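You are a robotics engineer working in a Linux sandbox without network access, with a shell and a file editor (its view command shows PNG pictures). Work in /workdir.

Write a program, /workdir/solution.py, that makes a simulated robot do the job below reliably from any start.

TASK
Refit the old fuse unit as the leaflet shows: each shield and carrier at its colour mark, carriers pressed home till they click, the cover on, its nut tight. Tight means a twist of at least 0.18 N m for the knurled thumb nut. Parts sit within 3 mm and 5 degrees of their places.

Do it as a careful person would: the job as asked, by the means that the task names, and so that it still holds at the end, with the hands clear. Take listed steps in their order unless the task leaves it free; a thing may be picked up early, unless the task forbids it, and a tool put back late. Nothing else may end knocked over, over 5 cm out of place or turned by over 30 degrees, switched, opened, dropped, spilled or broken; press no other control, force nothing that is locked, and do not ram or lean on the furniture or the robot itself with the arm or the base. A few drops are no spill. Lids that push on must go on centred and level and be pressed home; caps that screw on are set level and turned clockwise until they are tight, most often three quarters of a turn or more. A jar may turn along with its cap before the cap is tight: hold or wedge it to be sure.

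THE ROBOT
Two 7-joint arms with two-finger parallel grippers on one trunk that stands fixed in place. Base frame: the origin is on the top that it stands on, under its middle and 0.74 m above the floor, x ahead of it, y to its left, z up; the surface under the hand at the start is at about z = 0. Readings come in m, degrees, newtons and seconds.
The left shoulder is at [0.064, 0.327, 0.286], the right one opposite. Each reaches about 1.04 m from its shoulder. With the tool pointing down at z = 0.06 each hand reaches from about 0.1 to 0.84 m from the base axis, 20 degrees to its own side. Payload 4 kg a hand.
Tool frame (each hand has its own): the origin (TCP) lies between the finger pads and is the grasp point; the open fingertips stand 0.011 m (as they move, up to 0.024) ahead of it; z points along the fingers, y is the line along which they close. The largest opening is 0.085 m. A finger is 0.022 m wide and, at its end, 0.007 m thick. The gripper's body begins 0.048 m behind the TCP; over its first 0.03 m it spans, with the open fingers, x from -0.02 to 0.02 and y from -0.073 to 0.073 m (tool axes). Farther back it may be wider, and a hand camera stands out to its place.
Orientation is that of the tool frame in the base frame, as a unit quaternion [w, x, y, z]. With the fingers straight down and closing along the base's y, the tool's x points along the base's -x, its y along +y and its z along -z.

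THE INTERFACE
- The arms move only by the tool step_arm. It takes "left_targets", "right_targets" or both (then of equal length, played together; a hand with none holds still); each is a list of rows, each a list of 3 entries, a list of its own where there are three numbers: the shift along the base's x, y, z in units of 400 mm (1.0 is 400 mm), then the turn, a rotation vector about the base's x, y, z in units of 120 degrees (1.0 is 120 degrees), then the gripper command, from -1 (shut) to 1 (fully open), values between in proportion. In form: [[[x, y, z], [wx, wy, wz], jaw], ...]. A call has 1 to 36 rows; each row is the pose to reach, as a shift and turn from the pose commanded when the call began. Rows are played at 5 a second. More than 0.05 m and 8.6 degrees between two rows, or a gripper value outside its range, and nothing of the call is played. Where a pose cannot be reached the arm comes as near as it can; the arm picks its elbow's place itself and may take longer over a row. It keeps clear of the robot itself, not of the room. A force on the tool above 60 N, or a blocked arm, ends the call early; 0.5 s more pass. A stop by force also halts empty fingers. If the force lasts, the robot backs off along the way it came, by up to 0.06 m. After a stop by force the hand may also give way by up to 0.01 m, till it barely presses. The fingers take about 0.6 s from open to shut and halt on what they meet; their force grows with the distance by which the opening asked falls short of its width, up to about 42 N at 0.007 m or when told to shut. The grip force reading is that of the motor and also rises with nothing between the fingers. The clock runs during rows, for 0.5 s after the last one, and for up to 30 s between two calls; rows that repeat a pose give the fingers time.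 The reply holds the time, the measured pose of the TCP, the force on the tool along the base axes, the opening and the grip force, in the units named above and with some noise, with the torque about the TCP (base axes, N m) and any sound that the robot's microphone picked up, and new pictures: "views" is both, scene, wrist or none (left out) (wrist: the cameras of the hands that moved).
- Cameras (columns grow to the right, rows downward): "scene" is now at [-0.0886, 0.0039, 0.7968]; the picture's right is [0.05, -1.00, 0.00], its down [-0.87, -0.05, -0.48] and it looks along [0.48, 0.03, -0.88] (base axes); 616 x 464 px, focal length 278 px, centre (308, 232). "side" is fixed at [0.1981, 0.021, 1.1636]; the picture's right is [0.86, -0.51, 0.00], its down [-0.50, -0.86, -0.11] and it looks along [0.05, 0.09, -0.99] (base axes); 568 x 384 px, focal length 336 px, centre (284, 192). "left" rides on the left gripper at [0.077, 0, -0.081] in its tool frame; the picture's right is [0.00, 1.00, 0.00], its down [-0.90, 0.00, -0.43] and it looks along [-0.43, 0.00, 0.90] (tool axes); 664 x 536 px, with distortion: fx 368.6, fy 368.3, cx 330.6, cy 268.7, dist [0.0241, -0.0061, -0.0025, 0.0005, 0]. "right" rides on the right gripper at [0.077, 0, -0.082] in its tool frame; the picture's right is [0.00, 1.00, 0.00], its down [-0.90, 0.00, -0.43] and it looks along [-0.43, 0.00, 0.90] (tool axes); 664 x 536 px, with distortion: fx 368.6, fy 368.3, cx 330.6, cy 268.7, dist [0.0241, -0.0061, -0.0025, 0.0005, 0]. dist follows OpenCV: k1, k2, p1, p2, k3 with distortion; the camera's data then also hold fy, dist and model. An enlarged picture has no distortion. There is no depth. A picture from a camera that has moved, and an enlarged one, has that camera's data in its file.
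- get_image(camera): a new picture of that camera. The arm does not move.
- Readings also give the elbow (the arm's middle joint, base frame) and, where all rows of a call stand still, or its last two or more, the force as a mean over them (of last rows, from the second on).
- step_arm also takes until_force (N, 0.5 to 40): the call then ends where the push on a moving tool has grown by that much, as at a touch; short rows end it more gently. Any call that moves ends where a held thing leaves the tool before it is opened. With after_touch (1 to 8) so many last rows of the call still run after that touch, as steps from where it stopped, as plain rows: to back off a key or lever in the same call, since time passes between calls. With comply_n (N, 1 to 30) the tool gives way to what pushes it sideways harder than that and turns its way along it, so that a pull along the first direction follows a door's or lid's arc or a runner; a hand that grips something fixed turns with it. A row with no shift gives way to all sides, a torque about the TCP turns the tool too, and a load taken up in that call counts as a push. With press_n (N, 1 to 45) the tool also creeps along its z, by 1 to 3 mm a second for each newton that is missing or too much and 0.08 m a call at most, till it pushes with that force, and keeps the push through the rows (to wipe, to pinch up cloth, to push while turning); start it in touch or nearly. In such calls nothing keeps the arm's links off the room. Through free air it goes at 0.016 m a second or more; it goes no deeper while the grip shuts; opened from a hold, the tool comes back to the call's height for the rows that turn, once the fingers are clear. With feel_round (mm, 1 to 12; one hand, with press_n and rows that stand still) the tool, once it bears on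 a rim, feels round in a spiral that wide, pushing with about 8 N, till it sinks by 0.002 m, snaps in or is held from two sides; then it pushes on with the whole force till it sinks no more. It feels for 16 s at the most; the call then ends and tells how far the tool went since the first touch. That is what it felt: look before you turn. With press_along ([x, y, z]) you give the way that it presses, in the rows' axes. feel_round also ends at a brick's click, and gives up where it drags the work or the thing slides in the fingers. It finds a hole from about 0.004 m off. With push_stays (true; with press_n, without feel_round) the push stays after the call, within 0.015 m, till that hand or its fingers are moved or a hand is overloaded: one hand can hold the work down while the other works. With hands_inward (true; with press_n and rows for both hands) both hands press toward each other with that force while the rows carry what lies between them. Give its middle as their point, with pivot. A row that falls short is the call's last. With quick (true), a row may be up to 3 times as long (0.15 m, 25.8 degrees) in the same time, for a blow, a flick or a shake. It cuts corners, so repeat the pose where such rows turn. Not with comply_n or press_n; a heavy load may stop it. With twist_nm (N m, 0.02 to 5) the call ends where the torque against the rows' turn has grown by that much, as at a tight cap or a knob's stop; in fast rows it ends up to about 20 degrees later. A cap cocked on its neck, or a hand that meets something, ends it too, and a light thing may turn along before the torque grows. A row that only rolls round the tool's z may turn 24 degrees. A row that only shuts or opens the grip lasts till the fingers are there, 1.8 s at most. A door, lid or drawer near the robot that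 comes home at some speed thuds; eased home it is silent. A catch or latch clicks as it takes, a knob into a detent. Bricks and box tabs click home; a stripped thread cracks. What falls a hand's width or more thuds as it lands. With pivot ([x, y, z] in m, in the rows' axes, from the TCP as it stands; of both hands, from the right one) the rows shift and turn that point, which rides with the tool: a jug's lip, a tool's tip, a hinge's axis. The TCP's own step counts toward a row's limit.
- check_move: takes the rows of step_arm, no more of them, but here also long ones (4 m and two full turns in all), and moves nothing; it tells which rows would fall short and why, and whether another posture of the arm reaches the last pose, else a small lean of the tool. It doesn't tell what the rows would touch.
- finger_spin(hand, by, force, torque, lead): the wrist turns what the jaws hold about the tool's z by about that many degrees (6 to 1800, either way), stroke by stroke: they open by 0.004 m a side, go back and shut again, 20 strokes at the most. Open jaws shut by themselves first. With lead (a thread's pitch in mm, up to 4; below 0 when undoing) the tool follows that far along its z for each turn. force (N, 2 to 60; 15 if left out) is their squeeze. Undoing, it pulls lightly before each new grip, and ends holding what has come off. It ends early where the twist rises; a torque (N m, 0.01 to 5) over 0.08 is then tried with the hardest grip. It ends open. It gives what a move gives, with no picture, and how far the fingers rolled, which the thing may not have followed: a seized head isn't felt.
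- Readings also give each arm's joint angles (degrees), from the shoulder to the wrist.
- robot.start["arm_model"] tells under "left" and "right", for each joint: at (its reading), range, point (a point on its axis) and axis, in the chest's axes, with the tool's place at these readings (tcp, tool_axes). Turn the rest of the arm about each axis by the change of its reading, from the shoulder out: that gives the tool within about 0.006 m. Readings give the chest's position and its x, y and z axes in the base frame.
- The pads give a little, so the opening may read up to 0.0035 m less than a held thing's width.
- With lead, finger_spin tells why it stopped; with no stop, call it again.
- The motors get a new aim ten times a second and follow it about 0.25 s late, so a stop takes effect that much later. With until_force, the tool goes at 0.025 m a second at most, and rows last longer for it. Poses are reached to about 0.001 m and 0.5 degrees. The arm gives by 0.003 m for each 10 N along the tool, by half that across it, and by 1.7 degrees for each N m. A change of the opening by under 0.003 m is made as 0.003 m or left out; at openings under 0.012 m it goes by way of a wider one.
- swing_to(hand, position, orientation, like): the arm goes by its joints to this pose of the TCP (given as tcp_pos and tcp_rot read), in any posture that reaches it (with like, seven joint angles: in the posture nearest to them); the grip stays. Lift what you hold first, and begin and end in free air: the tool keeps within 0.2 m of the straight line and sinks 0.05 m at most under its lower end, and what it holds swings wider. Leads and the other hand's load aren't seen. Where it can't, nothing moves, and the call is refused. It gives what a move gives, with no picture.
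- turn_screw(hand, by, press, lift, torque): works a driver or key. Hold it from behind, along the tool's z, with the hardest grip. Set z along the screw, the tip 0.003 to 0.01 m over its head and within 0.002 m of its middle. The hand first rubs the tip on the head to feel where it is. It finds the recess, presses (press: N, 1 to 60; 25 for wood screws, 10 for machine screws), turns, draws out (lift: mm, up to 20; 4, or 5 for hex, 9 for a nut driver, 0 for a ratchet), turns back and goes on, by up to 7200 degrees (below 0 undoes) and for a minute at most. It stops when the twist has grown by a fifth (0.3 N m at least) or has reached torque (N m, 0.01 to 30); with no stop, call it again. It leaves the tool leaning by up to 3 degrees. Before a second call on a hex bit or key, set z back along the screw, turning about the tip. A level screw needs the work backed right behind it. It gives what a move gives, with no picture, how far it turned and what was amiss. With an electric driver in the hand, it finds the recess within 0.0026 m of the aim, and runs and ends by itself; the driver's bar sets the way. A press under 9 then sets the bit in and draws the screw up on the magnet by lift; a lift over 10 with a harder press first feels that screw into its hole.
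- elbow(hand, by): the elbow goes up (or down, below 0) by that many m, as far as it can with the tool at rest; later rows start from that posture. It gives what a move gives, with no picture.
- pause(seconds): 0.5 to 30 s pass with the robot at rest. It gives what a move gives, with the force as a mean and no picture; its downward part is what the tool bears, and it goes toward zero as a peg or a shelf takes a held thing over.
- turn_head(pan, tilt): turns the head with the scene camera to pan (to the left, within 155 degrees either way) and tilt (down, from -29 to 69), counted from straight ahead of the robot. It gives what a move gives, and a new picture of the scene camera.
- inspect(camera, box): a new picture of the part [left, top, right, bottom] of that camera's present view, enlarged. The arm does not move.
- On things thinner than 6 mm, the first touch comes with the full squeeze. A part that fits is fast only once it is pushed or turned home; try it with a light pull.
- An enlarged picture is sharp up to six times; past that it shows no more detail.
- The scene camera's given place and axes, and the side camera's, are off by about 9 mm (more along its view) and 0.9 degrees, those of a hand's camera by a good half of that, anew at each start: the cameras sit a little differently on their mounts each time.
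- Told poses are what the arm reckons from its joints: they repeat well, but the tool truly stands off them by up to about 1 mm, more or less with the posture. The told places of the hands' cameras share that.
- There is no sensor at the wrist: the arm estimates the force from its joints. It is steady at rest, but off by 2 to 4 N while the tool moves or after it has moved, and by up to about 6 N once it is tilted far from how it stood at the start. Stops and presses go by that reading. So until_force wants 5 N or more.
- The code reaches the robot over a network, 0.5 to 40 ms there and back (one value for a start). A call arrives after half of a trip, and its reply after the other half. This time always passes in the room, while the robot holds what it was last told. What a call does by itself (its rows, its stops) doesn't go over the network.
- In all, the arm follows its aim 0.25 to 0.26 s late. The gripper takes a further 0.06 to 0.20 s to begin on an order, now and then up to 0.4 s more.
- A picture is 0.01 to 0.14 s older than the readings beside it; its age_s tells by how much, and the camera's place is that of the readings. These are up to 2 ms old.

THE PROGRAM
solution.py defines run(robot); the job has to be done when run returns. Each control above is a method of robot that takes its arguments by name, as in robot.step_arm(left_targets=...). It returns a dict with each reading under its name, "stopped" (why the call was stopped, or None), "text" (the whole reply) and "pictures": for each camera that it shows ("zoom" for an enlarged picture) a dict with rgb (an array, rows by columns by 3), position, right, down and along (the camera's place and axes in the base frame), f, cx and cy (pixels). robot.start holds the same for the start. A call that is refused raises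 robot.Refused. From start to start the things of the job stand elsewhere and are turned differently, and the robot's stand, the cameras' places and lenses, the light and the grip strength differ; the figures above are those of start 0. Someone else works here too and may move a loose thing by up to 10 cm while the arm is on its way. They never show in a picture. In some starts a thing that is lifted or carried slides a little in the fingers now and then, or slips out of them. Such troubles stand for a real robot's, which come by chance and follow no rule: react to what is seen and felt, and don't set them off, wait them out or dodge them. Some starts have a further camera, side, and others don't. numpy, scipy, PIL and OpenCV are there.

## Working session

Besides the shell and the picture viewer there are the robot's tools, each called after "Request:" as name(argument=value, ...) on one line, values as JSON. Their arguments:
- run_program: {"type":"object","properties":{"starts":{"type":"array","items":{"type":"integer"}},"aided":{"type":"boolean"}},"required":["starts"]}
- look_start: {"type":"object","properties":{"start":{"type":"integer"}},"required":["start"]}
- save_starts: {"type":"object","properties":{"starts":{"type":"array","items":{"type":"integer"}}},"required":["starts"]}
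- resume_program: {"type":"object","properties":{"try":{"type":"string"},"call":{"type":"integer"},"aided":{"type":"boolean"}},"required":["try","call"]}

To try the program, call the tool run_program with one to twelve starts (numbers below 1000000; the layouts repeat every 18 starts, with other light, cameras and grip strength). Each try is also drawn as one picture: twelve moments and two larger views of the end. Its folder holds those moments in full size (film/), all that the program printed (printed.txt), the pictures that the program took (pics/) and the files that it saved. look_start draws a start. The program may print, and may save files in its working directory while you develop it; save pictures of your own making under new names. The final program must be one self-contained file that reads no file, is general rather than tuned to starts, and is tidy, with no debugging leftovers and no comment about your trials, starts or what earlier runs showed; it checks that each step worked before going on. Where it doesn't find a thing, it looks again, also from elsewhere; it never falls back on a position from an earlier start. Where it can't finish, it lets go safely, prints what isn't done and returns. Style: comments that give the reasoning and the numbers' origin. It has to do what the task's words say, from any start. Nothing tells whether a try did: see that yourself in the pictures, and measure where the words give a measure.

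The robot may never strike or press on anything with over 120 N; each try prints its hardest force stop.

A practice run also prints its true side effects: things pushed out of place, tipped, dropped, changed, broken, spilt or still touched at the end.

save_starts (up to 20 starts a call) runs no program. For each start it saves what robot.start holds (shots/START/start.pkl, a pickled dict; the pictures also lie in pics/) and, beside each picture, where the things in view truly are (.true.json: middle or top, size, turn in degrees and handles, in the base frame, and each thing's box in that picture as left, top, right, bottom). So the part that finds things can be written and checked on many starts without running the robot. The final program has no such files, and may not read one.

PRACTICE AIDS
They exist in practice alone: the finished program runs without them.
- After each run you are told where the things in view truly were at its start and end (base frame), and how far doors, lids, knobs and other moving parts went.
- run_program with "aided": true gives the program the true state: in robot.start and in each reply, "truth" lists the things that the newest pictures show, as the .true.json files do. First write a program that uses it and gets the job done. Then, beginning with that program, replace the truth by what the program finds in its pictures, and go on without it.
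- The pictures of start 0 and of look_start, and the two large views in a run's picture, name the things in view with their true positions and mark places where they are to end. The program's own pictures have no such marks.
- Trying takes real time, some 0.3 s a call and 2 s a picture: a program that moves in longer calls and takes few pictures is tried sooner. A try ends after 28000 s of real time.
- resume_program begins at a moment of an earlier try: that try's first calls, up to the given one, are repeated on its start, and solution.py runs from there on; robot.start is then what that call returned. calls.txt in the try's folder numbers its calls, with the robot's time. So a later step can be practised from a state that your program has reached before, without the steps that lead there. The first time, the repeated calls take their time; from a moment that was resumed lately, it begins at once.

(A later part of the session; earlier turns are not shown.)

```bash
cd /workdir && ls -la && cat kin.py lib0.py exlib.py tools.py
```

```text
total 104
drwxr-xr-x  7 agent agent 4096 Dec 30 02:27 .
drwxr-xr-x 22 root  root  4096 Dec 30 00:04 ..
-rw-r--r--  1 agent agent 1629 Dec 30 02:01 ba.py
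-rw-r--r--  1 agent agent 1312 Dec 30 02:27 col.py
-rw-r--r--  1 agent agent 1472 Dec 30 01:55 ex1.py
-rw-r--r--  1 agent agent 2736 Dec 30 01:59 ex2.py
-rw-r--r--  1 agent agent 2003 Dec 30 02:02 ex3.py
-rw-r--r--  1 agent agent 1698 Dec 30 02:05 ex4.py
-rw-r--r--  1 agent agent 2219 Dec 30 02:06 ex5.py
-rw-r--r--  1 agent agent 2639 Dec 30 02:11 ex6.py
-rw-r--r--  1 agent agent  648 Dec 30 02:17 ex7.py
-rw-r--r--  1 agent agent 1492 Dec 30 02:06 exlib.py
-rw-r--r--  1 agent agent 2744 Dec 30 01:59 kin.py
-rw-r--r--  1 agent agent 1494 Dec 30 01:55 lib0.py
-rw-r--r--  1 agent agent 1129 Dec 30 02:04 m1.py
-rw-r--r--  1 agent agent  702 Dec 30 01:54 montage.py
drwxr-xr-x  2 agent agent 4096 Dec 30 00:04 pics
drwxr-xr-x  9 agent agent 4096 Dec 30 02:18 runs
drwxr-xr-x 20 agent agent 4096 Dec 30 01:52 shots
-rw-r--r--  1 agent agent 6378 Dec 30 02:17 solution.py
drwxr-xr-x  3 agent agent 4096 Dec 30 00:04 start0
-rw-r--r--  1 agent agent  392 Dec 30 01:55 tab.py
-rw-r--r--  1 agent agent 2021 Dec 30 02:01 tools.py
drwxr-xr-x  2 agent agent 4096 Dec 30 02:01 v
import numpy as np, math
from scipy.spatial.transform import Rotation as Rot
def skew(a): return np.array([[0,-a[2],a[1]],[a[2],0,-a[0]],[-a[1],a[0],0]],float)
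def wrap(a): return (a+np.pi)%(2*np.pi)-np.pi
class Chain:
    def __init__(s,start,hand):
        m=start['arm_model'][hand]; c=np.array(start['chest position']); A=np.array(start['chest axes']).T
        s.at=np.radians(m['at']); s.lim=np.radians(m['range'])
        s.pt=np.array(m['point'])@A.T+c; ax=np.array(m['axis'])@A.T; s.ax=ax/np.linalg.norm(ax,axis=1)[:,None]
        s.tcp=A@np.array(m['tcp'])+c; s.R=Rot.from_matrix(A@np.array(m['tool_axes']).T).as_matrix()
        s.K=[skew(a) for a in s.ax]; s.K2=[k@k for k in s.K]
        p,R,P,X=[v[0] for v in s.fk(np.zeros(7))]
        s.R0=R; s.sign=np.sign(X.sum(1)); s.S=np.array([P[0,0],P[0,1],P[1,2]])
        s.L=(P[3,2]-P[1,2],P[5,2]-P[3,2],p[2]-P[5,2])
    def fk(s,q):
        q=np.atleast_2d(q); n=len(q); d=q-s.at
        R=np.tile(np.eye(3),(n,1,1)); t=np.zeros((n,3)); P=np.empty((n,7,3)); X=np.empty((n,7,3))
        for i in range(7):
            P[:,i]=R@s.pt[i]+t; X[:,i]=R@s.ax[i]
            Ri=np.eye(3)+np.sin(d[:,i])[:,None,None]*s.K[i]+(1-np.cos(d[:,i]))[:,None,None]*s.K2[i]
            R=R@Ri; t=P[:,i]-R@s.pt[i]
        return R@s.tcp+t,R@s.R,P,X
    def refine(s,q,p,R,n=4):
        for k in range(n+1):
            pp,RR,P,X=s.fk(q)
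            e=np.hstack([p-pp,0.3*Rot.from_matrix(R@RR.transpose(0,2,1)).as_rotvec()])
            if k==n: return q,np.linalg.norm(e,axis=1)
            J=np.concatenate([np.cross(X,pp[:,None]-P),0.3*X],2)
            q=q+(J@np.linalg.solve(J.transpose(0,2,1)@J+1e-5*np.eye(6),e[...,None]))[...,0]
    def ik(s,p,R,swivel=np.radians([0,-15,15,-30,30,-45,45])):
        L1,L2,L3=s.L; v=p-L3*R[:,2]-s.S; d=np.linalg.norm(v)
        if not 0.2<d<L1+L2-0.002: return np.zeros((0,7))
        u=v/d; n1=np.array([0,0,1.])-u[2]*u; n1/=np.linalg.norm(n1); n2=np.cross(u,n1)
        a=(d*d+L1*L1-L2*L2)/(2*d); r=math.sqrt(L1*L1-a*a)
        E=a*u+r*(np.cos(swivel)[:,None]*n1+np.sin(swivel)[:,None]*n2)
        e1=E/L1; e2=(v-E)/L2; y=np.cross(e1,e2); y/=np.linalg.norm(y,axis=1)[:,None]
        R3=np.stack([np.cross(y,e1),y,e1],2); R4=np.stack([np.cross(y,e2),y,e2],2)
        def zyz(M): return np.stack([np.arctan2(M[:,1,2],M[:,0,2]),np.arccos(np.clip(M[:,2,2],-1,1)),np.arctan2(M[:,2,1],-M[:,2,0])],1)
        def flip(t): return t*[1,-1,1]+[np.pi,0,np.pi]
        A=zyz(R3); B=zyz(R4.transpose(0,2,1)@R@s.R0.T); t4=np.full((len(A),1),math.acos(e1[0]@e2[0]))
        q=np.vstack([np.hstack([a_,t4,b_]) for a_ in (A,flip(A)) for b_ in (B,flip(B))])*s.sign
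        q,e=s.refine(wrap(q),p,R); q=wrap(q)
        return q[(e<1e-4)&(q>s.lim[:,0]).all(1)&(q<s.lim[:,1]).all(1)]
import numpy as np, cv2, pickle, math
from scipy.spatial.transform import Rotation as Rot
def q2R(q): return Rot.from_quat([q[1],q[2],q[3],q[0]]).as_matrix()
def R2q(R):
    q=Rot.from_matrix(R).as_quat(); return [float(q[3]),float(q[0]),float(q[1]),float(q[2])]
DOWN=np.diag([-1.,1.,-1.])
def rz(d): return Rot.from_euler('z',d,degrees=True).as_matrix()
def ry(d): return Rot.from_euler('y',d,degrees=True).as_matrix()
def rx(d): return Rot.from_euler('x',d,degrees=True).as_matrix()
class Bot:
    def __init__(s,robot):
        s.r=robot; s.last=robot.start; s.jaw={'left':1.,'right':1.}; s.n=0
    def pose(s,h): return np.array(s.last[h+'_tcp_pos'],float), q2R(s.last[h+'_tcp_rot'])
    def move(s,h,p=None,R=None,jaw=None,step=0.045,hold=0,**kw):
        p0,R0=s.pose(h)
        p=p0 if p is None else np.array(p,float); R=R0 if R is None else R
        if jaw is not None: s.jaw[h]=jaw
        d=p-p0; w=Rot.from_matrix(R@R0.T).as_rotvec(degrees=True)
        n=int(min(36-hold,max(1,math.ceil(np.linalg.norm(d)/step),math.ceil(np.linalg.norm(w)/8))))
        rows=[[list(map(float,d*min(1,(i+1)/n)/0.4)),list(map(float,w*min(1,(i+1)/n)/120)),s.jaw[h]] for i in range(n+hold)]
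        s.last=s.r.step_arm(**{h+'_targets':rows},**kw)
        if s.last['stopped']: print('STOP',s.last['stopped'])
        return s.last
    def save(s,name,rep):
        pickle.dump(rep,open(f'{name}.pkl','wb'))
        for c,p in rep['pictures'].items(): cv2.imwrite(f'{name}_{c}.png',p['rgb'][:,:,::-1])
class X:
    def __init__(s,robot):
        np.set_printoptions(precision=2,suppress=True,linewidth=200)
        s.r=robot; s.b=Bot(robot); s.C={h:Chain(START if 'arm_model' not in robot.start else robot.start,h) for h in ('left','right')}
    def go(s,h,p,R):
        p=np.array(p); Q=s.C[h].ik(p,R)
        cost=np.abs(Q[:,2])*0.5+np.abs(Q[:,4])*0.5+(np.abs(Q[:,6])>2.9)*3
        q=Q[np.argmin(cost)]
        s.b.last=s.r.swing_to(hand=h,position=list(map(float,p)),orientation=R2q(R),like=list(map(float,np.degrees(q))))
    def snap(s,h,name,box=None):
        r=s.r.get_image(camera=h) if box is None else s.r.inspect(camera=h,box=box); r['pose']=s.b.pose(h); r['width']=s.b.last[h+'_gripper_width']; s.b.save(name,r)
    def extra(s):
        keys=[k for k in s.b.last if k not in s.r.start]
        return [l for l in s.b.last['text'].split('\n') if not l.startswith(('left_','right_','time_s','chest','head','left joints','right joints'))],[k for k in keys if 'mean' not in k and 'allow' not in k]
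    def rep(s,h,tag):
        print(tag,s.b.pose(h)[0]*1000,s.b.last[h+'_ft_force'],'w',s.b.last[h+'_gripper_width'],s.b.last[h+'_grip_force'],'t',s.b.last['time_s'],*s.extra())
    def step(s,h,d,n=1,hold=0,w=(0,0,0),**kw):
        d=np.array(d)/1000; w=np.array(w)
        s.b.last=s.r.step_arm(**{h+'_targets':[[list(d*min(1,(i+1)/n)/.4),list(w*min(1,(i+1)/n)/120),s.b.jaw[h]] for i in range(n+hold)]},**kw)
    def jaw(s,h,w):
        s.b.jaw[h]=w/42.5-1; s.step(h,[0,0,0],hold=2)
import numpy as np,cv2,pickle
from scipy.spatial.transform import Rotation as Rot
class Cam:
    def __init__(s,p):
        s.rgb=p['rgb']; s.o=np.array(p['position'],float)
        s.R=Rot.from_matrix(np.array([p['right'],p['down'],p['along']]).T).as_matrix()
        s.K=np.array([[p['f'],0,p['cx']],[0,p.get('fy',p['f']),p['cy']],[0,0,1.]]); s.d=np.array(p.get('dist',np.zeros(5)),float)
    def proj(s,X):
        X=np.asarray(X,float); c=(X-s.o)@s.R; x=c[...,0]/c[...,2]; y=c[...,1]/c[...,2]; r=x*x+y*y
        k1,k2,p1,p2,k3=s.d; f=1+r*(k1+r*(k2+r*k3))
        return np.stack([(x*f+2*p1*x*y+p2*(r+2*x*x))*s.K[0,0]+s.K[0,2],(y*f+p1*(r+2*y*y)+2*p2*x*y)*s.K[1,1]+s.K[1,2]],-1)
    def ray(s,uv):
        n=cv2.undistortPoints(np.array(uv,float).reshape(-1,1,2),s.K,s.d).reshape(-1,2)
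        return np.c_[n,np.ones(len(n))]@s.R.T
    def onz(s,uv,z):
        r=s.ray(uv); return s.o+r*((z-s.o[2])/r[:,2])[:,None]
    def rect(s,o,a,b,ra,rb,res,grid=0.01):
        A=np.arange(ra[0],ra[1],res); B=np.arange(rb[0],rb[1],res)
        X=o+A[None,:,None]*np.array(a)+B[:,None,None]*np.array(b); uv=s.proj(X).astype(np.float32)
        im=cv2.remap(s.rgb[:,:,::-1].copy(),uv[...,0],uv[...,1],cv2.INTER_CUBIC)
        if grid:
            g=im.copy()
            for k in range(int(np.ceil(ra[0]/grid)),int(ra[1]/grid)+1):
                x=int(round((k*grid-ra[0])/res)); cv2.line(g,(x,0),(x,im.shape[0]),(0,0,255) if k%5==0 else (255,0,255),1)
                if k%2==0: cv2.putText(im,str(round(k*grid*1000)),(x+1,10),0,.35,(0,0,255),1); cv2.putText(g,str(round(k*grid*1000)),(x+1,10),0,.35,(0,0,255),1)
            for k in range(int(np.ceil(rb[0]/grid)),int(rb[1]/grid)+1):
                y=int(round((k*grid-rb[0])/res)); cv2.line(g,(0,y),(im.shape[1],y),(0,0,255) if k%5==0 else (255,0,255),1)
                if k%2==0: cv2.putText(im,str(round(k*grid*1000)),(1,y-1),0,.35,(0,0,255),1); cv2.putText(g,str(round(k*grid*1000)),(1,y-1),0,.35,(0,0,255),1)
            im=cv2.addWeighted(im,.7,g,.3,0)
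        return im
```

```bash
cd /workdir && cat tab.py && python3 tab.py 2>&1 | head -150; cat ex6.py 2>/dev/null | head -120
```

```text
import json,glob
for s in range(18):
    th={}
    for f in glob.glob(f'shots/{s}/pics/*.true.json'):
        for t in json.load(open(f))['things']:
            th[(t['name'],tuple(t['centre']))]=t
    print('---',s)
    for n in sorted(set(k[0] for k in th)):
        print('  ',n[:14],' | '.join('%.3f %.3f %.3f y%d t%d'%(*t['centre'],t['yaw'],t['tilt']) for k,t in th.items() if k[0]==n))
--- 0
   carrier holder 0.380 -0.268 0.011 y-87 t0
   fuse carrier 0.421 -0.265 0.026 y-87 t0 | 0.100 -0.052 0.011 y116 t90 | 0.424 -0.318 0.026 y-87 t0 | 0.339 -0.270 0.026 y-87 t0 | 0.135 -0.195 0.011 y-26 t90 | 0.418 -0.213 0.026 y-87 t0
   fuse cover 0.507 0.412 0.029 y-12 t0
   fuse shield 0.135 0.265 0.006 y-104 t0 | 0.326 0.444 0.006 y-92 t0 | 0.221 0.324 0.006 y-173 t0 | 0.371 0.304 0.006 y-113 t0 | 0.186 0.497 0.006 y-147 t0 | 0.288 0.314 0.006 y-85 t0
   fuse unit leaf 0.564 0.055 0.133 y-98 t0
   knurled thumb  0.196 -0.419 0.008 y-61 t0
--- 1
   carrier holder 0.305 -0.158 0.011 y-90 t0
   fuse carrier 0.346 -0.158 0.026 y-90 t0 | 0.147 0.035 0.011 y88 t90 | 0.346 -0.211 0.026 y-90 t0 | 0.139 -0.150 0.011 y-115 t90 | 0.294 -0.300 0.011 y-121 t90 | 0.412 -0.118 0.011 y90 t90
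   fuse cover 0.539 0.386 0.029 y164 t0
   fuse shield 0.159 0.304 0.006 y-121 t0 | 0.386 0.628 0.006 y108 t0 | 0.174 0.402 0.006 y-119 t0 | 0.355 0.397 0.006 y-80 t0 | 0.179 0.544 0.006 y154 t0 | 0.257 0.502 0.006 y-78 t0
   fuse unit leaf 0.564 0.015 0.133 y-94 t0
   knurled thumb  0.045 -0.198 0.008 y-46 t0
--- 2
   carrier holder 0.305 -0.460 0.011 y-91 t0
   fuse carrier 0.346 -0.460 0.026 y-91 t0 | 0.144 -0.271 0.011 y28 t90 | 0.239 -0.565 0.011 y15 t90 | 0.056 -0.464 0.011 y-171 t90 | 0.264 -0.512 0.026 y-90 t0 | 0.334 -0.366 0.024 y159 t7
   fuse cover 0.461 0.135 0.029 y-61 t0
   fuse shield 0.146 0.015 0.006 y-122 t0 | 0.320 0.269 0.006 y-119 t0 | 0.198 0.108 0.006 y-87 t0 | 0.296 0.105 0.006 y81 t0 | 0.239 0.296 0.006 y-163 t0 | 0.255 0.202 0.006 y-58 t0
   fuse unit leaf 0.579 -0.274 0.133 y-105 t0
   knurled thumb  0.314 -0.655 0.008 y-179 t0
--- 3
   carrier holder 0.378 -0.242 0.011 y-75 t0
   fuse carrier 0.417 -0.231 0.026 y-75 t0 | 0.213 -0.279 0.011 y98 t90 | 0.431 -0.282 0.026 y-75 t0 | 0.338 -0.252 0.026 y-75 t0 | 0.176 -0.401 0.011 y-30 t90 | 0.403 -0.180 0.026 y-75 t0
   fuse cover 0.485 0.353 0.029 y-84 t0
   fuse shield 0.079 0.229 0.006 y14 t0 | 0.347 0.418 0.006 y166 t0 | 0.229 0.328 0.006 y42 t0 | 0.429 0.153 0.006 y-79 t0 | 0.163 0.384 0.006 y180 t0 | 0.322 0.348 0.006 y74 t0
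   fuse unit leaf 0.594 -0.103 0.133 y-91 t0
   knurled thumb  0.302 -0.443 0.008 y-67 t0
--- 4
   carrier holder 0.335 -0.197 0.011 y-64 t0
   fuse carrier 0.372 -0.179 0.026 y-64 t0 | 0.155 -0.032 0.011 y26 t90 | 0.396 -0.227 0.026 y-64 t0 | 0.134 -0.124 0.011 y102 t90 | 0.322 -0.263 0.026 y-64 t0 | 0.398 -0.062 0.022 y-114 t0
   fuse cover 0.555 0.491 0.029 y-149 t0
   fuse shield 0.205 0.409 0.006 y-75 t0 | 0.351 0.532 0.006 y43 t0 | 0.138 0.409 0.006 y8 t0 | 0.310 0.410 0.006 y61 t0 | 0.255 0.593 0.006 y120 t0 | 0.278 0.476 0.006 y-66 t0
   fuse unit leaf 0.589 0.128 0.133 y-82 t0
   knurled thumb  0.088 -0.186 0.008 y-149 t0
--- 5
   carrier holder 0.305 -0.558 0.011 y-90 t0
   fuse carrier 0.475 -0.552 0.011 y17 t90 | 0.083 -0.485 0.011 y169 t90 | 0.455 -0.658 0.011 y-14 t90 | 0.264 -0.558 0.026 y-90 t0 | 0.264 -0.611 0.026 y-90 t0 | 0.358 -0.457 0.022 y-76 t0
   fuse cover 0.442 0.065 0.029 y-85 t0
   fuse shield 0.132 -0.032 0.006 y-120 t0 | 0.246 0.093 0.006 y-171 t0 | 0.205 0.004 0.006 y173 t0 | 0.354 0.002 0.006 y-24 t0 | 0.079 0.092 0.006 y-103 t0 | 0.316 0.106 0.006 y-98 t0
   fuse unit leaf 0.625 -0.223 0.133 y-91 t0
   knurled thumb  0.233 -0.761 0.008 y51 t0
--- 6
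   carrier holder 0.382 -0.393 0.011 y-102 t0
   fuse carrier 0.422 -0.401 0.026 y-102 t0 | 0.075 -0.171 0.011 y48 t90 | 0.411 -0.453 0.026 y-102 t0 | 0.168 -0.324 0.011 y37 t90 | 0.433 -0.349 0.026 y-102 t0
   fuse cover 0.423 0.226 0.029 y-83 t0
   fuse shield 0.091 0.011 0.006 y-130 t0 | 0.235 0.381 0.006 y131 t0 | 0.126 0.155 0.006 y-59 t0 | 0.264 0.195 0.006 y37 t0 | 0.011 0.202 0.006 y60 t0 | 0.275 0.271 0.006 y-121 t0
   fuse unit leaf 0.598 0.002 0.133 y-91 t0
   knurled thumb  0.138 -0.590 0.008 y-96 t0
--- 7
   carrier holder 0.322 -0.460 0.011 y-90 t0
   fuse carrier 0.363 -0.459 0.026 y-90 t0 | 0.226 -0.384 0.011 y36 t90 | 0.318 -0.593 0.011 y49 t90 | 0.199 -0.611 0.011 y-2 t90 | 0.363 -0.406 0.026 y-90 t0
   fuse cover 0.551 0.194 0.029 y-46 t0
   fuse shield 0.118 0.076 0.006 y-64 t0 | 0.359 0.336 0.006 y-60 t0 | 0.255 0.193 0.006 y-82 t0 | 0.228 0.130 0.006 y-67 t0 | 0.343 0.241 0.006 y-11 t0 | 0.394 0.112 0.006 y-12 t0
   fuse unit leaf 0.538 -0.323 0.133 y-90 t0
--- 8
   carrier holder 0.313 -0.150 0.011 y-87 t0
   fuse carrier 0.354 -0.148 0.026 y-87 t0 | 0.148 -0.016 0.011 y-61 t90 | 0.460 -0.144 0.011 y-17 t90 | 0.272 -0.152 0.026 y-87 t0 | 0.305 -0.279 0.011 y-33 t90 | 0.351 -0.095 0.026 y-87 t0
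   fuse cover 0.458 0.490 0.029 y-97 t0
   fuse shield 0.205 0.418 0.006 y-62 t0 | 0.334 0.589 0.006 y174 t0 | 0.075 0.519 0.006 y101 t0 | 0.356 0.403 0.006 y-86 t0 | 0.339 0.503 0.006 y-63 t0
   fuse unit leaf 0.630 0.121 0.133 y-92 t0
   knurled thumb  0.197 -0.334 0.008 y-5 t0
--- 9
   carrier holder 0.327 -0.089 0.011 y-63 t0
   fuse carrier 0.364 -0.071 0.026 y-63 t0 | 0.267 -0.060 0.026 y-63 t0 | 0.387 -0.118 0.026 y-63 t0 | 0.104 -0.005 0.011 y-164 t90 | 0.116 -0.119 0.011 y-10 t90 | 0.340 -0.024 0.026 y-63 t0
   fuse cover 0.526 0.600 0.029 y-136 t0
   fuse shield 0.162 0.329 0.006 y162 t0 | 0.339 0.654 0.006 y-129 t0 | 0.072 0.480 0.006 y78 t0 | 0.236 0.517 0.006 y-98 t0 | 0.106 0.560 0.006 y172 t0 | 0.335 0.520 0.006 y-74 t0
   fuse unit leaf 0.616 0.146 0.133 y-81 t0
   knurled thumb  0.273 -0.234 0.008 y-156 t0
--- 10
   carrier holder 0.305 -0.458 0.011 y-90 t0
   fuse carrier 0.346 -0.458 0.026 y-90 t0 | 0.262 -0.361 0.022 y-106 t0 | 0.453 -0.524 0.011 y94 t90 | 0.157 -0.409 0.022 y-167 t0 | 0.264 -0.511 0.026 y-90 t0 | 0.436 -0.398 0.011 y-42 t90
   fuse cover 0.496 0.203 0.029 y84 t0
   fuse shield 0.087 0.047 0.006 y-27 t0 | 0.353 0.188 0.006 y-91 t0 | 0.152 0.159 0.006 y53 t0 | 0.354 0.120 0.006 y-69 t0 | 0.323 0.313 0.006 y132 t0 | 0.265 0.164 0.006 y-125 t0
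   fuse unit leaf 0.603 -0.199 0.133 y-85 t0
   knurled thumb  0.192 -0.540 0.008 y76 t0
--- 11
   carrier holder 0.285 -0.585 0.011 y-98 t0
   fuse carrier 0.491 -0.483 0.011 y-67 t90 | 0.252 -0.527 0.026 y-98 t0 | 0.319 -0.643 0.026 y-98 t0 | 0.245 -0.579 0.026 y-98 t0 | 0.238 -0.632 0.026 y-98 t0 | 0.406 -0.544 0.011 y90 t90
   fuse cover 0.430 0.055 0.029 y96 t0
   fuse shield 0.078 -0.107 0.006 y-107 t0 | 0.304 0.163 0.006 y167 t0 | 0.184 0.056 0.006 y-154 t0 | 0.322 -0.014 0.006 y-91 t0 | 0.131 0.175 0.006 y27 t0 | 0.273 0.079 0.006 y148 t0
   fuse unit leaf 0.610 -0.204 0.133 y-94 t0
   knurled thumb  0.119 -0.617 0.008 y-111 t0
--- 12
   carrier holder 0.305 -0.458 0.011 y-90 t0
   fuse carrier 0.346 -0.458 0.026 y-90 t0 | 0.189 -0.360 0.011 y-54 t90 | 0.467 -0.519 0.011 y97 t90 | 0.264 -0.458 0.026 y-90 t0 | 0.264 -0.511 0.026 y-90 t0 | 0.414 -0.336 0.011 y172 t90
   fuse cover 0.523 0.152 0.029 y-67 t0
   fuse shield 0.132 -0.006 0.006 y177 t0 | 0.386 0.129 0.006 y-30 t0 | 0.125 0.087 0.006 y-18 t0 | 0.232 0.102 0.006 y-84 t0 | 0.092 0.176 0.006 y54 t0 | 0.255 0.216 0.006 y-41 t0
   fuse unit leaf 0.577 -0.229 0.133 y-82 t0
   knurled thumb  0.221 -0.582 0.008 y-29 t0
--- 13
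   carrier holder 0.305 -0.458 0.011 y-90 t0
   fuse carrier 0.346 -0.458 0.026 y-90 t0 | 0.164 -0.340 0.011 y84 t90 | 0.346 -0.511 0.026 y-90 t0 | 0.119 -0.436 0.011 y-169 t90 | 0.129 -0.510 0.011 y-93 t90 | 0.346 -0.405 0.026 y-90 t0
   fuse cover 0.425 0.154 0.029 y-75 t0
   fuse shield 0.163 -0.034 0.006 y18 t0 | 0.352 0.363 0.006 y171 t0 | 0.068 0.100 0.006 y137 t0 | 0.209 0.114 0.006 y-165 t0 | 0.289 0.315 0.006 y-15 t0 | 0.278 0.222 0.006 y172 t0
   fuse unit leaf 0.501 -0.270 0.133 y-94 t0
   knurled thumb  0.245 -0.620 0.008 y-59 t0
--- 14
   carrier holder 0.350 -0.146 0.011 y-76 t0
   fuse carrier 0.389 -0.135 0.026 y-76 t0 | 0.154 0.003 0.011 y-120 t90 | 0.402 -0.187 0.026 y-76 t0 | 0.054 -0.115 0.011 y-71 t90 | 0.086 -0.221 0.011 y46 t90 | 0.376 -0.084 0.026 y-76 t0
   fuse cover 0.507 0.493 0.029 y103 t0
   fuse shield 0.158 0.332 0.006 y44 t0 | 0.365 0.576 0.006 y132 t0 | 0.198 0.452 0.006 y34 t0 | 0.301 0.388 0.006 y-23 t0 | 0.263 0.566 0.006 y-91 t0 | 0.371 0.493 0.006 y-87 t0
   fuse unit leaf 0.599 0.060 0.133 y-79 t0
   knurled thumb  0.251 -0.322 0.008 y-27 t0
--- 15
   carrier holder 0.305 -0.558 0.011 y-90 t0
   fuse carrier 0.346 -0.558 0.026 y-90 t0 | 0.234 -0.502 0.026 y81 t3 | 0.453 -0.639 0.011 y36 t90 | 0.124 -0.570 0.011 y-143 t90 | 0.317 -0.659 0.011 y-93 t90 | 0.346 -0.505 0.026 y-90 t0
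   fuse cover 0.496 0.085 0.029 y144 t0
   fuse shield 0.147 -0.155 0.006 y136 t0 | 0.327 0.154 0.006 y164 t0 | 0.158 -0.048 0.006 y-103 t0 | 0.259 0.031 0.006 y-175 t0 | 0.230 0.105 0.006 y-103 t0 | 0.315 0.062 0.006 y-90 t0
   fuse unit leaf 0.535 -0.338 0.133 y-78 t0
   knurled thumb  0.373 -0.759 0.008 y-39 t0
--- 16
   carrier holder 0.305 -0.358 0.011 y-90 t0
   fuse carrier 0.418 -0.315 0.011 y-177 t90 | 0.150 -0.246 0.011 y-17 t90 | 0.421 -0.395 0.011 y-86 t90 | 0.264 -0.358 0.026 y-90 t0 | 0.264 -0.411 0.026 y-90 t0 | 0.409 -0.131 0.011 y-155 t90
   fuse cover 0.488 0.267 0.029 y-74 t0
   fuse shield 0.118 0.169 0.006 y-130 t0 | 0.253 0.441 0.006 y112 t0 | 0.047 0.249 0.006 y-77 t0 | 0.374 0.173 0.006 y-160 t0 | 0.152 0.359 0.006 y19 t0 | 0.226 0.214 0.006 y-107 t0
   fuse unit leaf 0.565 -0.112 0.133 y-90 t0
   knurled thumb  0.277 -0.513 0.008 y107 t0
--- 17
   carrier holder 0.234 -0.248 0.011 y-104 t0
   fuse carrier 0.417 -0.239 0.011 y110 t90 | 0.207 -0.186 0.026 y-104 t0 | 0.439 -0.366 0.011 y139 t90 | 0.194 -0.238 0.026 y-104 t0 | 0.285 -0.400 0.011 y-99 t90 | 0.364 -0.158 0.022 y-14 t0
   fuse cover 0.545 0.284 0.029 y-60 t0
   fuse shield 0.124 0.194 0.006 y118 t0 | 0.230 0.509 0.006 y-156 t0 | 0.157 0.261 0.006 y-68 t0 | 0.306 0.302 0.006 y97 t0 | 0.305 0.437 0.006 y-173 t0 | 0.379 0.398 0.006 y-119 t0
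   fuse unit leaf 0.575 -0.078 0.133 y-90 t0
   knurled thumb  0.335 -0.473 0.008 y-126 t0
def run(robot):
    x=X(robot); h='left'
    x.go('right',[0.35,-0.4,0.33],rz(-90)@DOWN)
    R=rz(168)@DOWN
    x.go(h,[0.507,0.412,0.3],R); x.go(h,[0.507,0.412,0.13],R); x.snap(h,'pre')
    x.step(h,[0,0,-92],n=5,hold=1); x.rep(h,'down'); x.jaw(h,0); x.rep(h,'grip'); x.snap(h,'grip')
    x.step(h,[0,0,130],n=4,hold=2); x.rep(h,'lift'); x.snap(h,'lift')
    x.go(h,[0.3,0.4,0.2],R)
    R=rz(90)@DOWN; P=np.array([0.2955,0.0755,0.038+0.042+0.014])
    x.go(h,[0.3,0.38,0.2],R)
    x.go(h,P+[0,0,0.08],R); x.snap(h,'high'); x.step(h,[0,0,-80],n=4,hold=2); x.snap(h,'hover'); x.rep(h,'hover')
    for ax in (0,1):
      for o in (0,-1,1,-2,2):
        d=np.zeros(3); d[ax]=o
        x.step(h,d,hold=1); a=x.b.pose(h)[0]
        x.step(h,[0,0,-17],n=5,hold=1,until_force=6); e=x.b.pose(h)[0]; print(ax,o,'from',(a-P)*1000,'to',(e-P)*1000,x.b.last['left_ft_force'],x.b.last['left_torque'])
        x.step(h,[0,0,(P-e)[2]*1000],n=1); x.step(h,(P-x.b.pose(h)[0])*1000)
    x.step(h,[0,0,-20],n=5,hold=1,until_force=8); x.rep(h,'set'); x.snap(h,'set')
    x.jaw(h,85); x.step(h,[0,0,60],n=3); x.snap(h,'after')
    x.step(h,[0,0,100],n=3); x.go(h,[0.3,0.5,0.3],R)
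    h='right'; R=rz(-33)@ry(20)@rz(180)@DOWN
    N=np.array([0.196,-0.419,0.0075]); G=N-0.0218*R[:,2]
    x.go(h,G-0.08*R[:,2]+[0.05,-0.03,0.1],R); x.go(h,G-0.07*R[:,2],R); x.jaw(h,45); x.snap(h,'npre')
    x.step(h,70*R[:,2],n=4,hold=1); x.rep(h,'down'); x.jaw(h,0); x.rep(h,'grip')
    x.step(h,[0,0,50],n=4); x.go(h,G+[0.08,-0.06,0.05],R); x.step(h,[0,0,-50],n=3,hold=1); x.jaw(h,45); x.step(h,[0,0,70],n=3)
    N=N+[0.08,-0.06,0]; R=rz(-90)@DOWN
    x.go(h,N+[0,0,0.09],R); x.snap(h,'npre2'); x.step(h,[0,0,-71],n=4,hold=1); x.jaw(h,0); x.rep(h,'grip'); 
    x.step(h,[0,0,170],n=5); x.snap(h,'nlift')
    P=np.array([0.2955,0.0755,0.0265+0.093+0.005])
    x.go(h,P+[0,0,0.06],R); x.snap(h,'nhigh'); x.step(h,[0,0,-60],n=4,hold=2); x.snap(h,'nhover'); x.rep(h,'hover')
    for ax in (0,1):
      for o in (0,-1,1,-2,2,-3,3):
        d=np.zeros(3); d[ax]=o
        x.step(h,d,hold=1); a=x.b.pose(h)[0]
        x.step(h,[0,0,-15],n=5,hold=1,until_force=6); e=x.b.pose(h)[0]; print(ax,o,'from',(a-P)*1000,'to',(e-P)*1000,x.b.last['right_ft_force'],x.b.last['right_torque'],x.extra())
        x.step(h,[0,0,(P-e)[2]*1000],n=1); x.step(h,(P-x.b.pose(h)[0])*1000)
    x.step(h,[0,0,-15],n=5,hold=1,until_force=6); x.rep(h,'set'); x.snap(h,'nset')
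    for i in range(3):
        x.b.last=robot.finger_spin(hand=h,by=1080,force=15,torque=0.25,lead=1); x.rep(h,'spin'); print(x.b.last['right_torque']); x.snap(h,f'nspin{i}')
    x.b.jaw[h]=0.1; x.step(h,[0,0,60],n=3); x.snap(h,'nend')
```

View /workdir/start0/pics/000_scene.png

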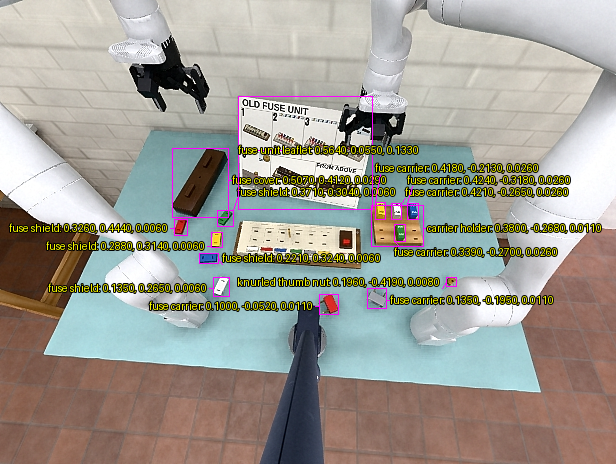

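```bash
cd /workdir && ls runs/*/ v | head -230; cat montage.py; nproc; free -g; python3 -c "import cv2,scipy,numpy,sys;print(cv2.__version__,scipy.__version__,numpy.__version__,sys.version)"
```

```text
runs/002_start0/:
c1.pkl
c1_right.png
calls.txt
film
film.png
h1.pkl
h1_right.png
k1.pkl
k1_left.png
leaf.pkl
leaf1.pkl
leaf1_zoom.png
leaf2.pkl
leaf2_zoom.png
leaf3.pkl
leaf3_zoom.png
leaf4.pkl
leaf4_zoom.png
leaf_zoom.png
n1.pkl
n1_right.png
n1z.pkl
n1z_zoom.png
pics
printed.txt
s1.pkl
s1_left.png
solution.py
u1.pkl
u1_right.png
u2.pkl
u2_right.png
u2z.pkl
u2z_zoom.png
unit.pkl
unit_zoom.png

runs/003_start0/:
calls.txt
film
film.png
g0.pkl
g0_left.png
g1.pkl
g1_left.png
g2.pkl
g2_left.png
g3.pkl
g3_left.png
g4.pkl
g4_left.png
g5.pkl
g5_left.png
pics
printed.txt
solution.py
u0.pkl
u0_right.png
u1.pkl
u10.pkl
u10_right.png
u11.pkl
u11_right.png
u12.pkl
u12_right.png
u13.pkl
u13_right.png
u1_right.png
u2.pkl
u2_right.png
u3.pkl
u3_right.png
u4.pkl
u4_right.png
u5.pkl
u5_right.png
u6.pkl
u6_right.png
u7.pkl
u7_right.png
u8.pkl
u8_right.png
u9.pkl
u9_right.png

runs/004_start0/:
calls.txt
film
film.png
k0.pkl
k0_left.png
k1.pkl
k1_left.png
l0.pkl
l0_left.png
p0.pkl
p0_right.png
p1.pkl
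p1_right.png
p2.pkl
p2_right.png
p3.pkl
p3_left.png
p3z.pkl
p3z_zoom.png
p4.pkl
p4_left.png
pics
printed.txt
sc.pkl
sc2.pkl
sc2_scene.png
sc3.pkl
sc3_scene.png
sc_scene.png
solution.py

runs/005_start0/:
calls.txt
film
film.png
pics
printed.txt
solution.py

runs/006_start0/:
after.pkl
after_left.png
calls.txt
cfelt.pkl
cfelt_right.png
cgrip.pkl
cgrip_right.png
chome.pkl
chome_right.png
chover.pkl
chover_right.png
clift.pkl
clift_right.png
cpre.pkl
cpre_right.png
felt.pkl
felt_left.png
film
film.png
grip.pkl
grip_left.png
hover.pkl
hover_left.png
lift.pkl
lift_left.png
pics
pre.pkl
pre_left.png
printed.txt
solution.py

runs/007_start0/:
after.pkl
after_left.png
calls.txt
film
film.png
grip.pkl
grip_left.png
high.pkl
high_left.png
hover.pkl
hover_left.png
lift.pkl
lift_left.png
nend.pkl
nend_right.png
nhigh.pkl
nhigh_right.png
nhover.pkl
nhover_right.png
nlift.pkl
nlift_right.png
npre.pkl
npre2.pkl
npre2_right.png
npre_right.png
nset.pkl
nset_right.png
nspin0.pkl
nspin0_right.png
nspin1.pkl
nspin1_right.png
nspin2.pkl
nspin2_right.png
pics
pre.pkl
pre_left.png
printed.txt
set.pkl
set_left.png
solution.py

runs/008_start0/:
calls.txt
film
film.png
printed.txt
solution.py

v:
a.png
b.png
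m0.png
m1.png
m2.png
views.pkl
import sys,pickle,numpy as np,cv2
def load(s): return pickle.load(open(f'shots/{s}/start.pkl','rb'))
if __name__=='__main__':
  for g in range(3):
    ims=[]
    for s in range(g*6,g*6+6):
        d=load(s); im=d['pictures']['scene']['rgb'][:,:,::-1].copy()
        print(s,im.shape,list(d['pictures']),d['head pan, tilt'],d['left_tcp_pos'],d['right_tcp_pos'],d['chest position'],d['pictures']['scene']['f'],d['pictures']['scene']['position'],d['pictures']['left']['f'],d['pictures']['left']['rgb'].shape)
        im=cv2.resize(im,(616,464))
        cv2.putText(im,str(s),(10,30),0,1,(0,0,255),2)
        ims.append(im)
    cv2.imwrite(f'v/m{g}.png',np.vstack([np.hstack(ims[:3]),np.hstack(ims[3:])]))
2
               total        used        free      shared  buff/cache   available
Mem:               3           0           3           0           0           3
Swap:              0           0           0
4.12.0 1.16.1 2.3.5 3.13.15 (main, Aug  5 2026, 12:25:43) [GCC 15.3.0]
```

```bash
cd /workdir && cat > mont.py <<'E'
import sys,cv2,numpy as np
# usage: mont.py out cols scale files...
out,cols,sc=sys.argv[1],int(sys.argv[2]),float(sys.argv[3]); fs=sys.argv[4:]
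ims=[cv2.imread(f) for f in fs]
W=int(max(i.shape[1] for i in ims)*sc); H=int(max(i.shape[0] for i in ims)*sc)
T=np.zeros((H*((len(ims)+cols-1)//cols),W*cols,3),np.uint8)
for k,(i,f) in enumerate(zip(ims,fs)):
    i=cv2.resize(i,None,fx=sc,fy=sc,interpolation=cv2.INTER_AREA if sc<1 else cv2.INTER_CUBIC)[:H,:W].copy()
    cv2.putText(i,f.split('/')[-1][:-4],(4,14),0,.45,(0,0,255),1)
    T[k//cols*H:k//cols*H+i.shape[0],k%cols*W:k%cols*W+i.shape[1]]=i
cv2.imwrite(out,T)
E
python3 mont.py v/a.png 3 1 runs/006_start0/{pre_left,lift_left,hover_left,cpre_right,clift_right,chover_right}.png
python3 mont.py v/b.png 3 1 runs/003_start0/u{0,3,7}_right.png runs/004_start0/{p0_right,p1_right,k0_left}.png
```

```text
(no output)
```

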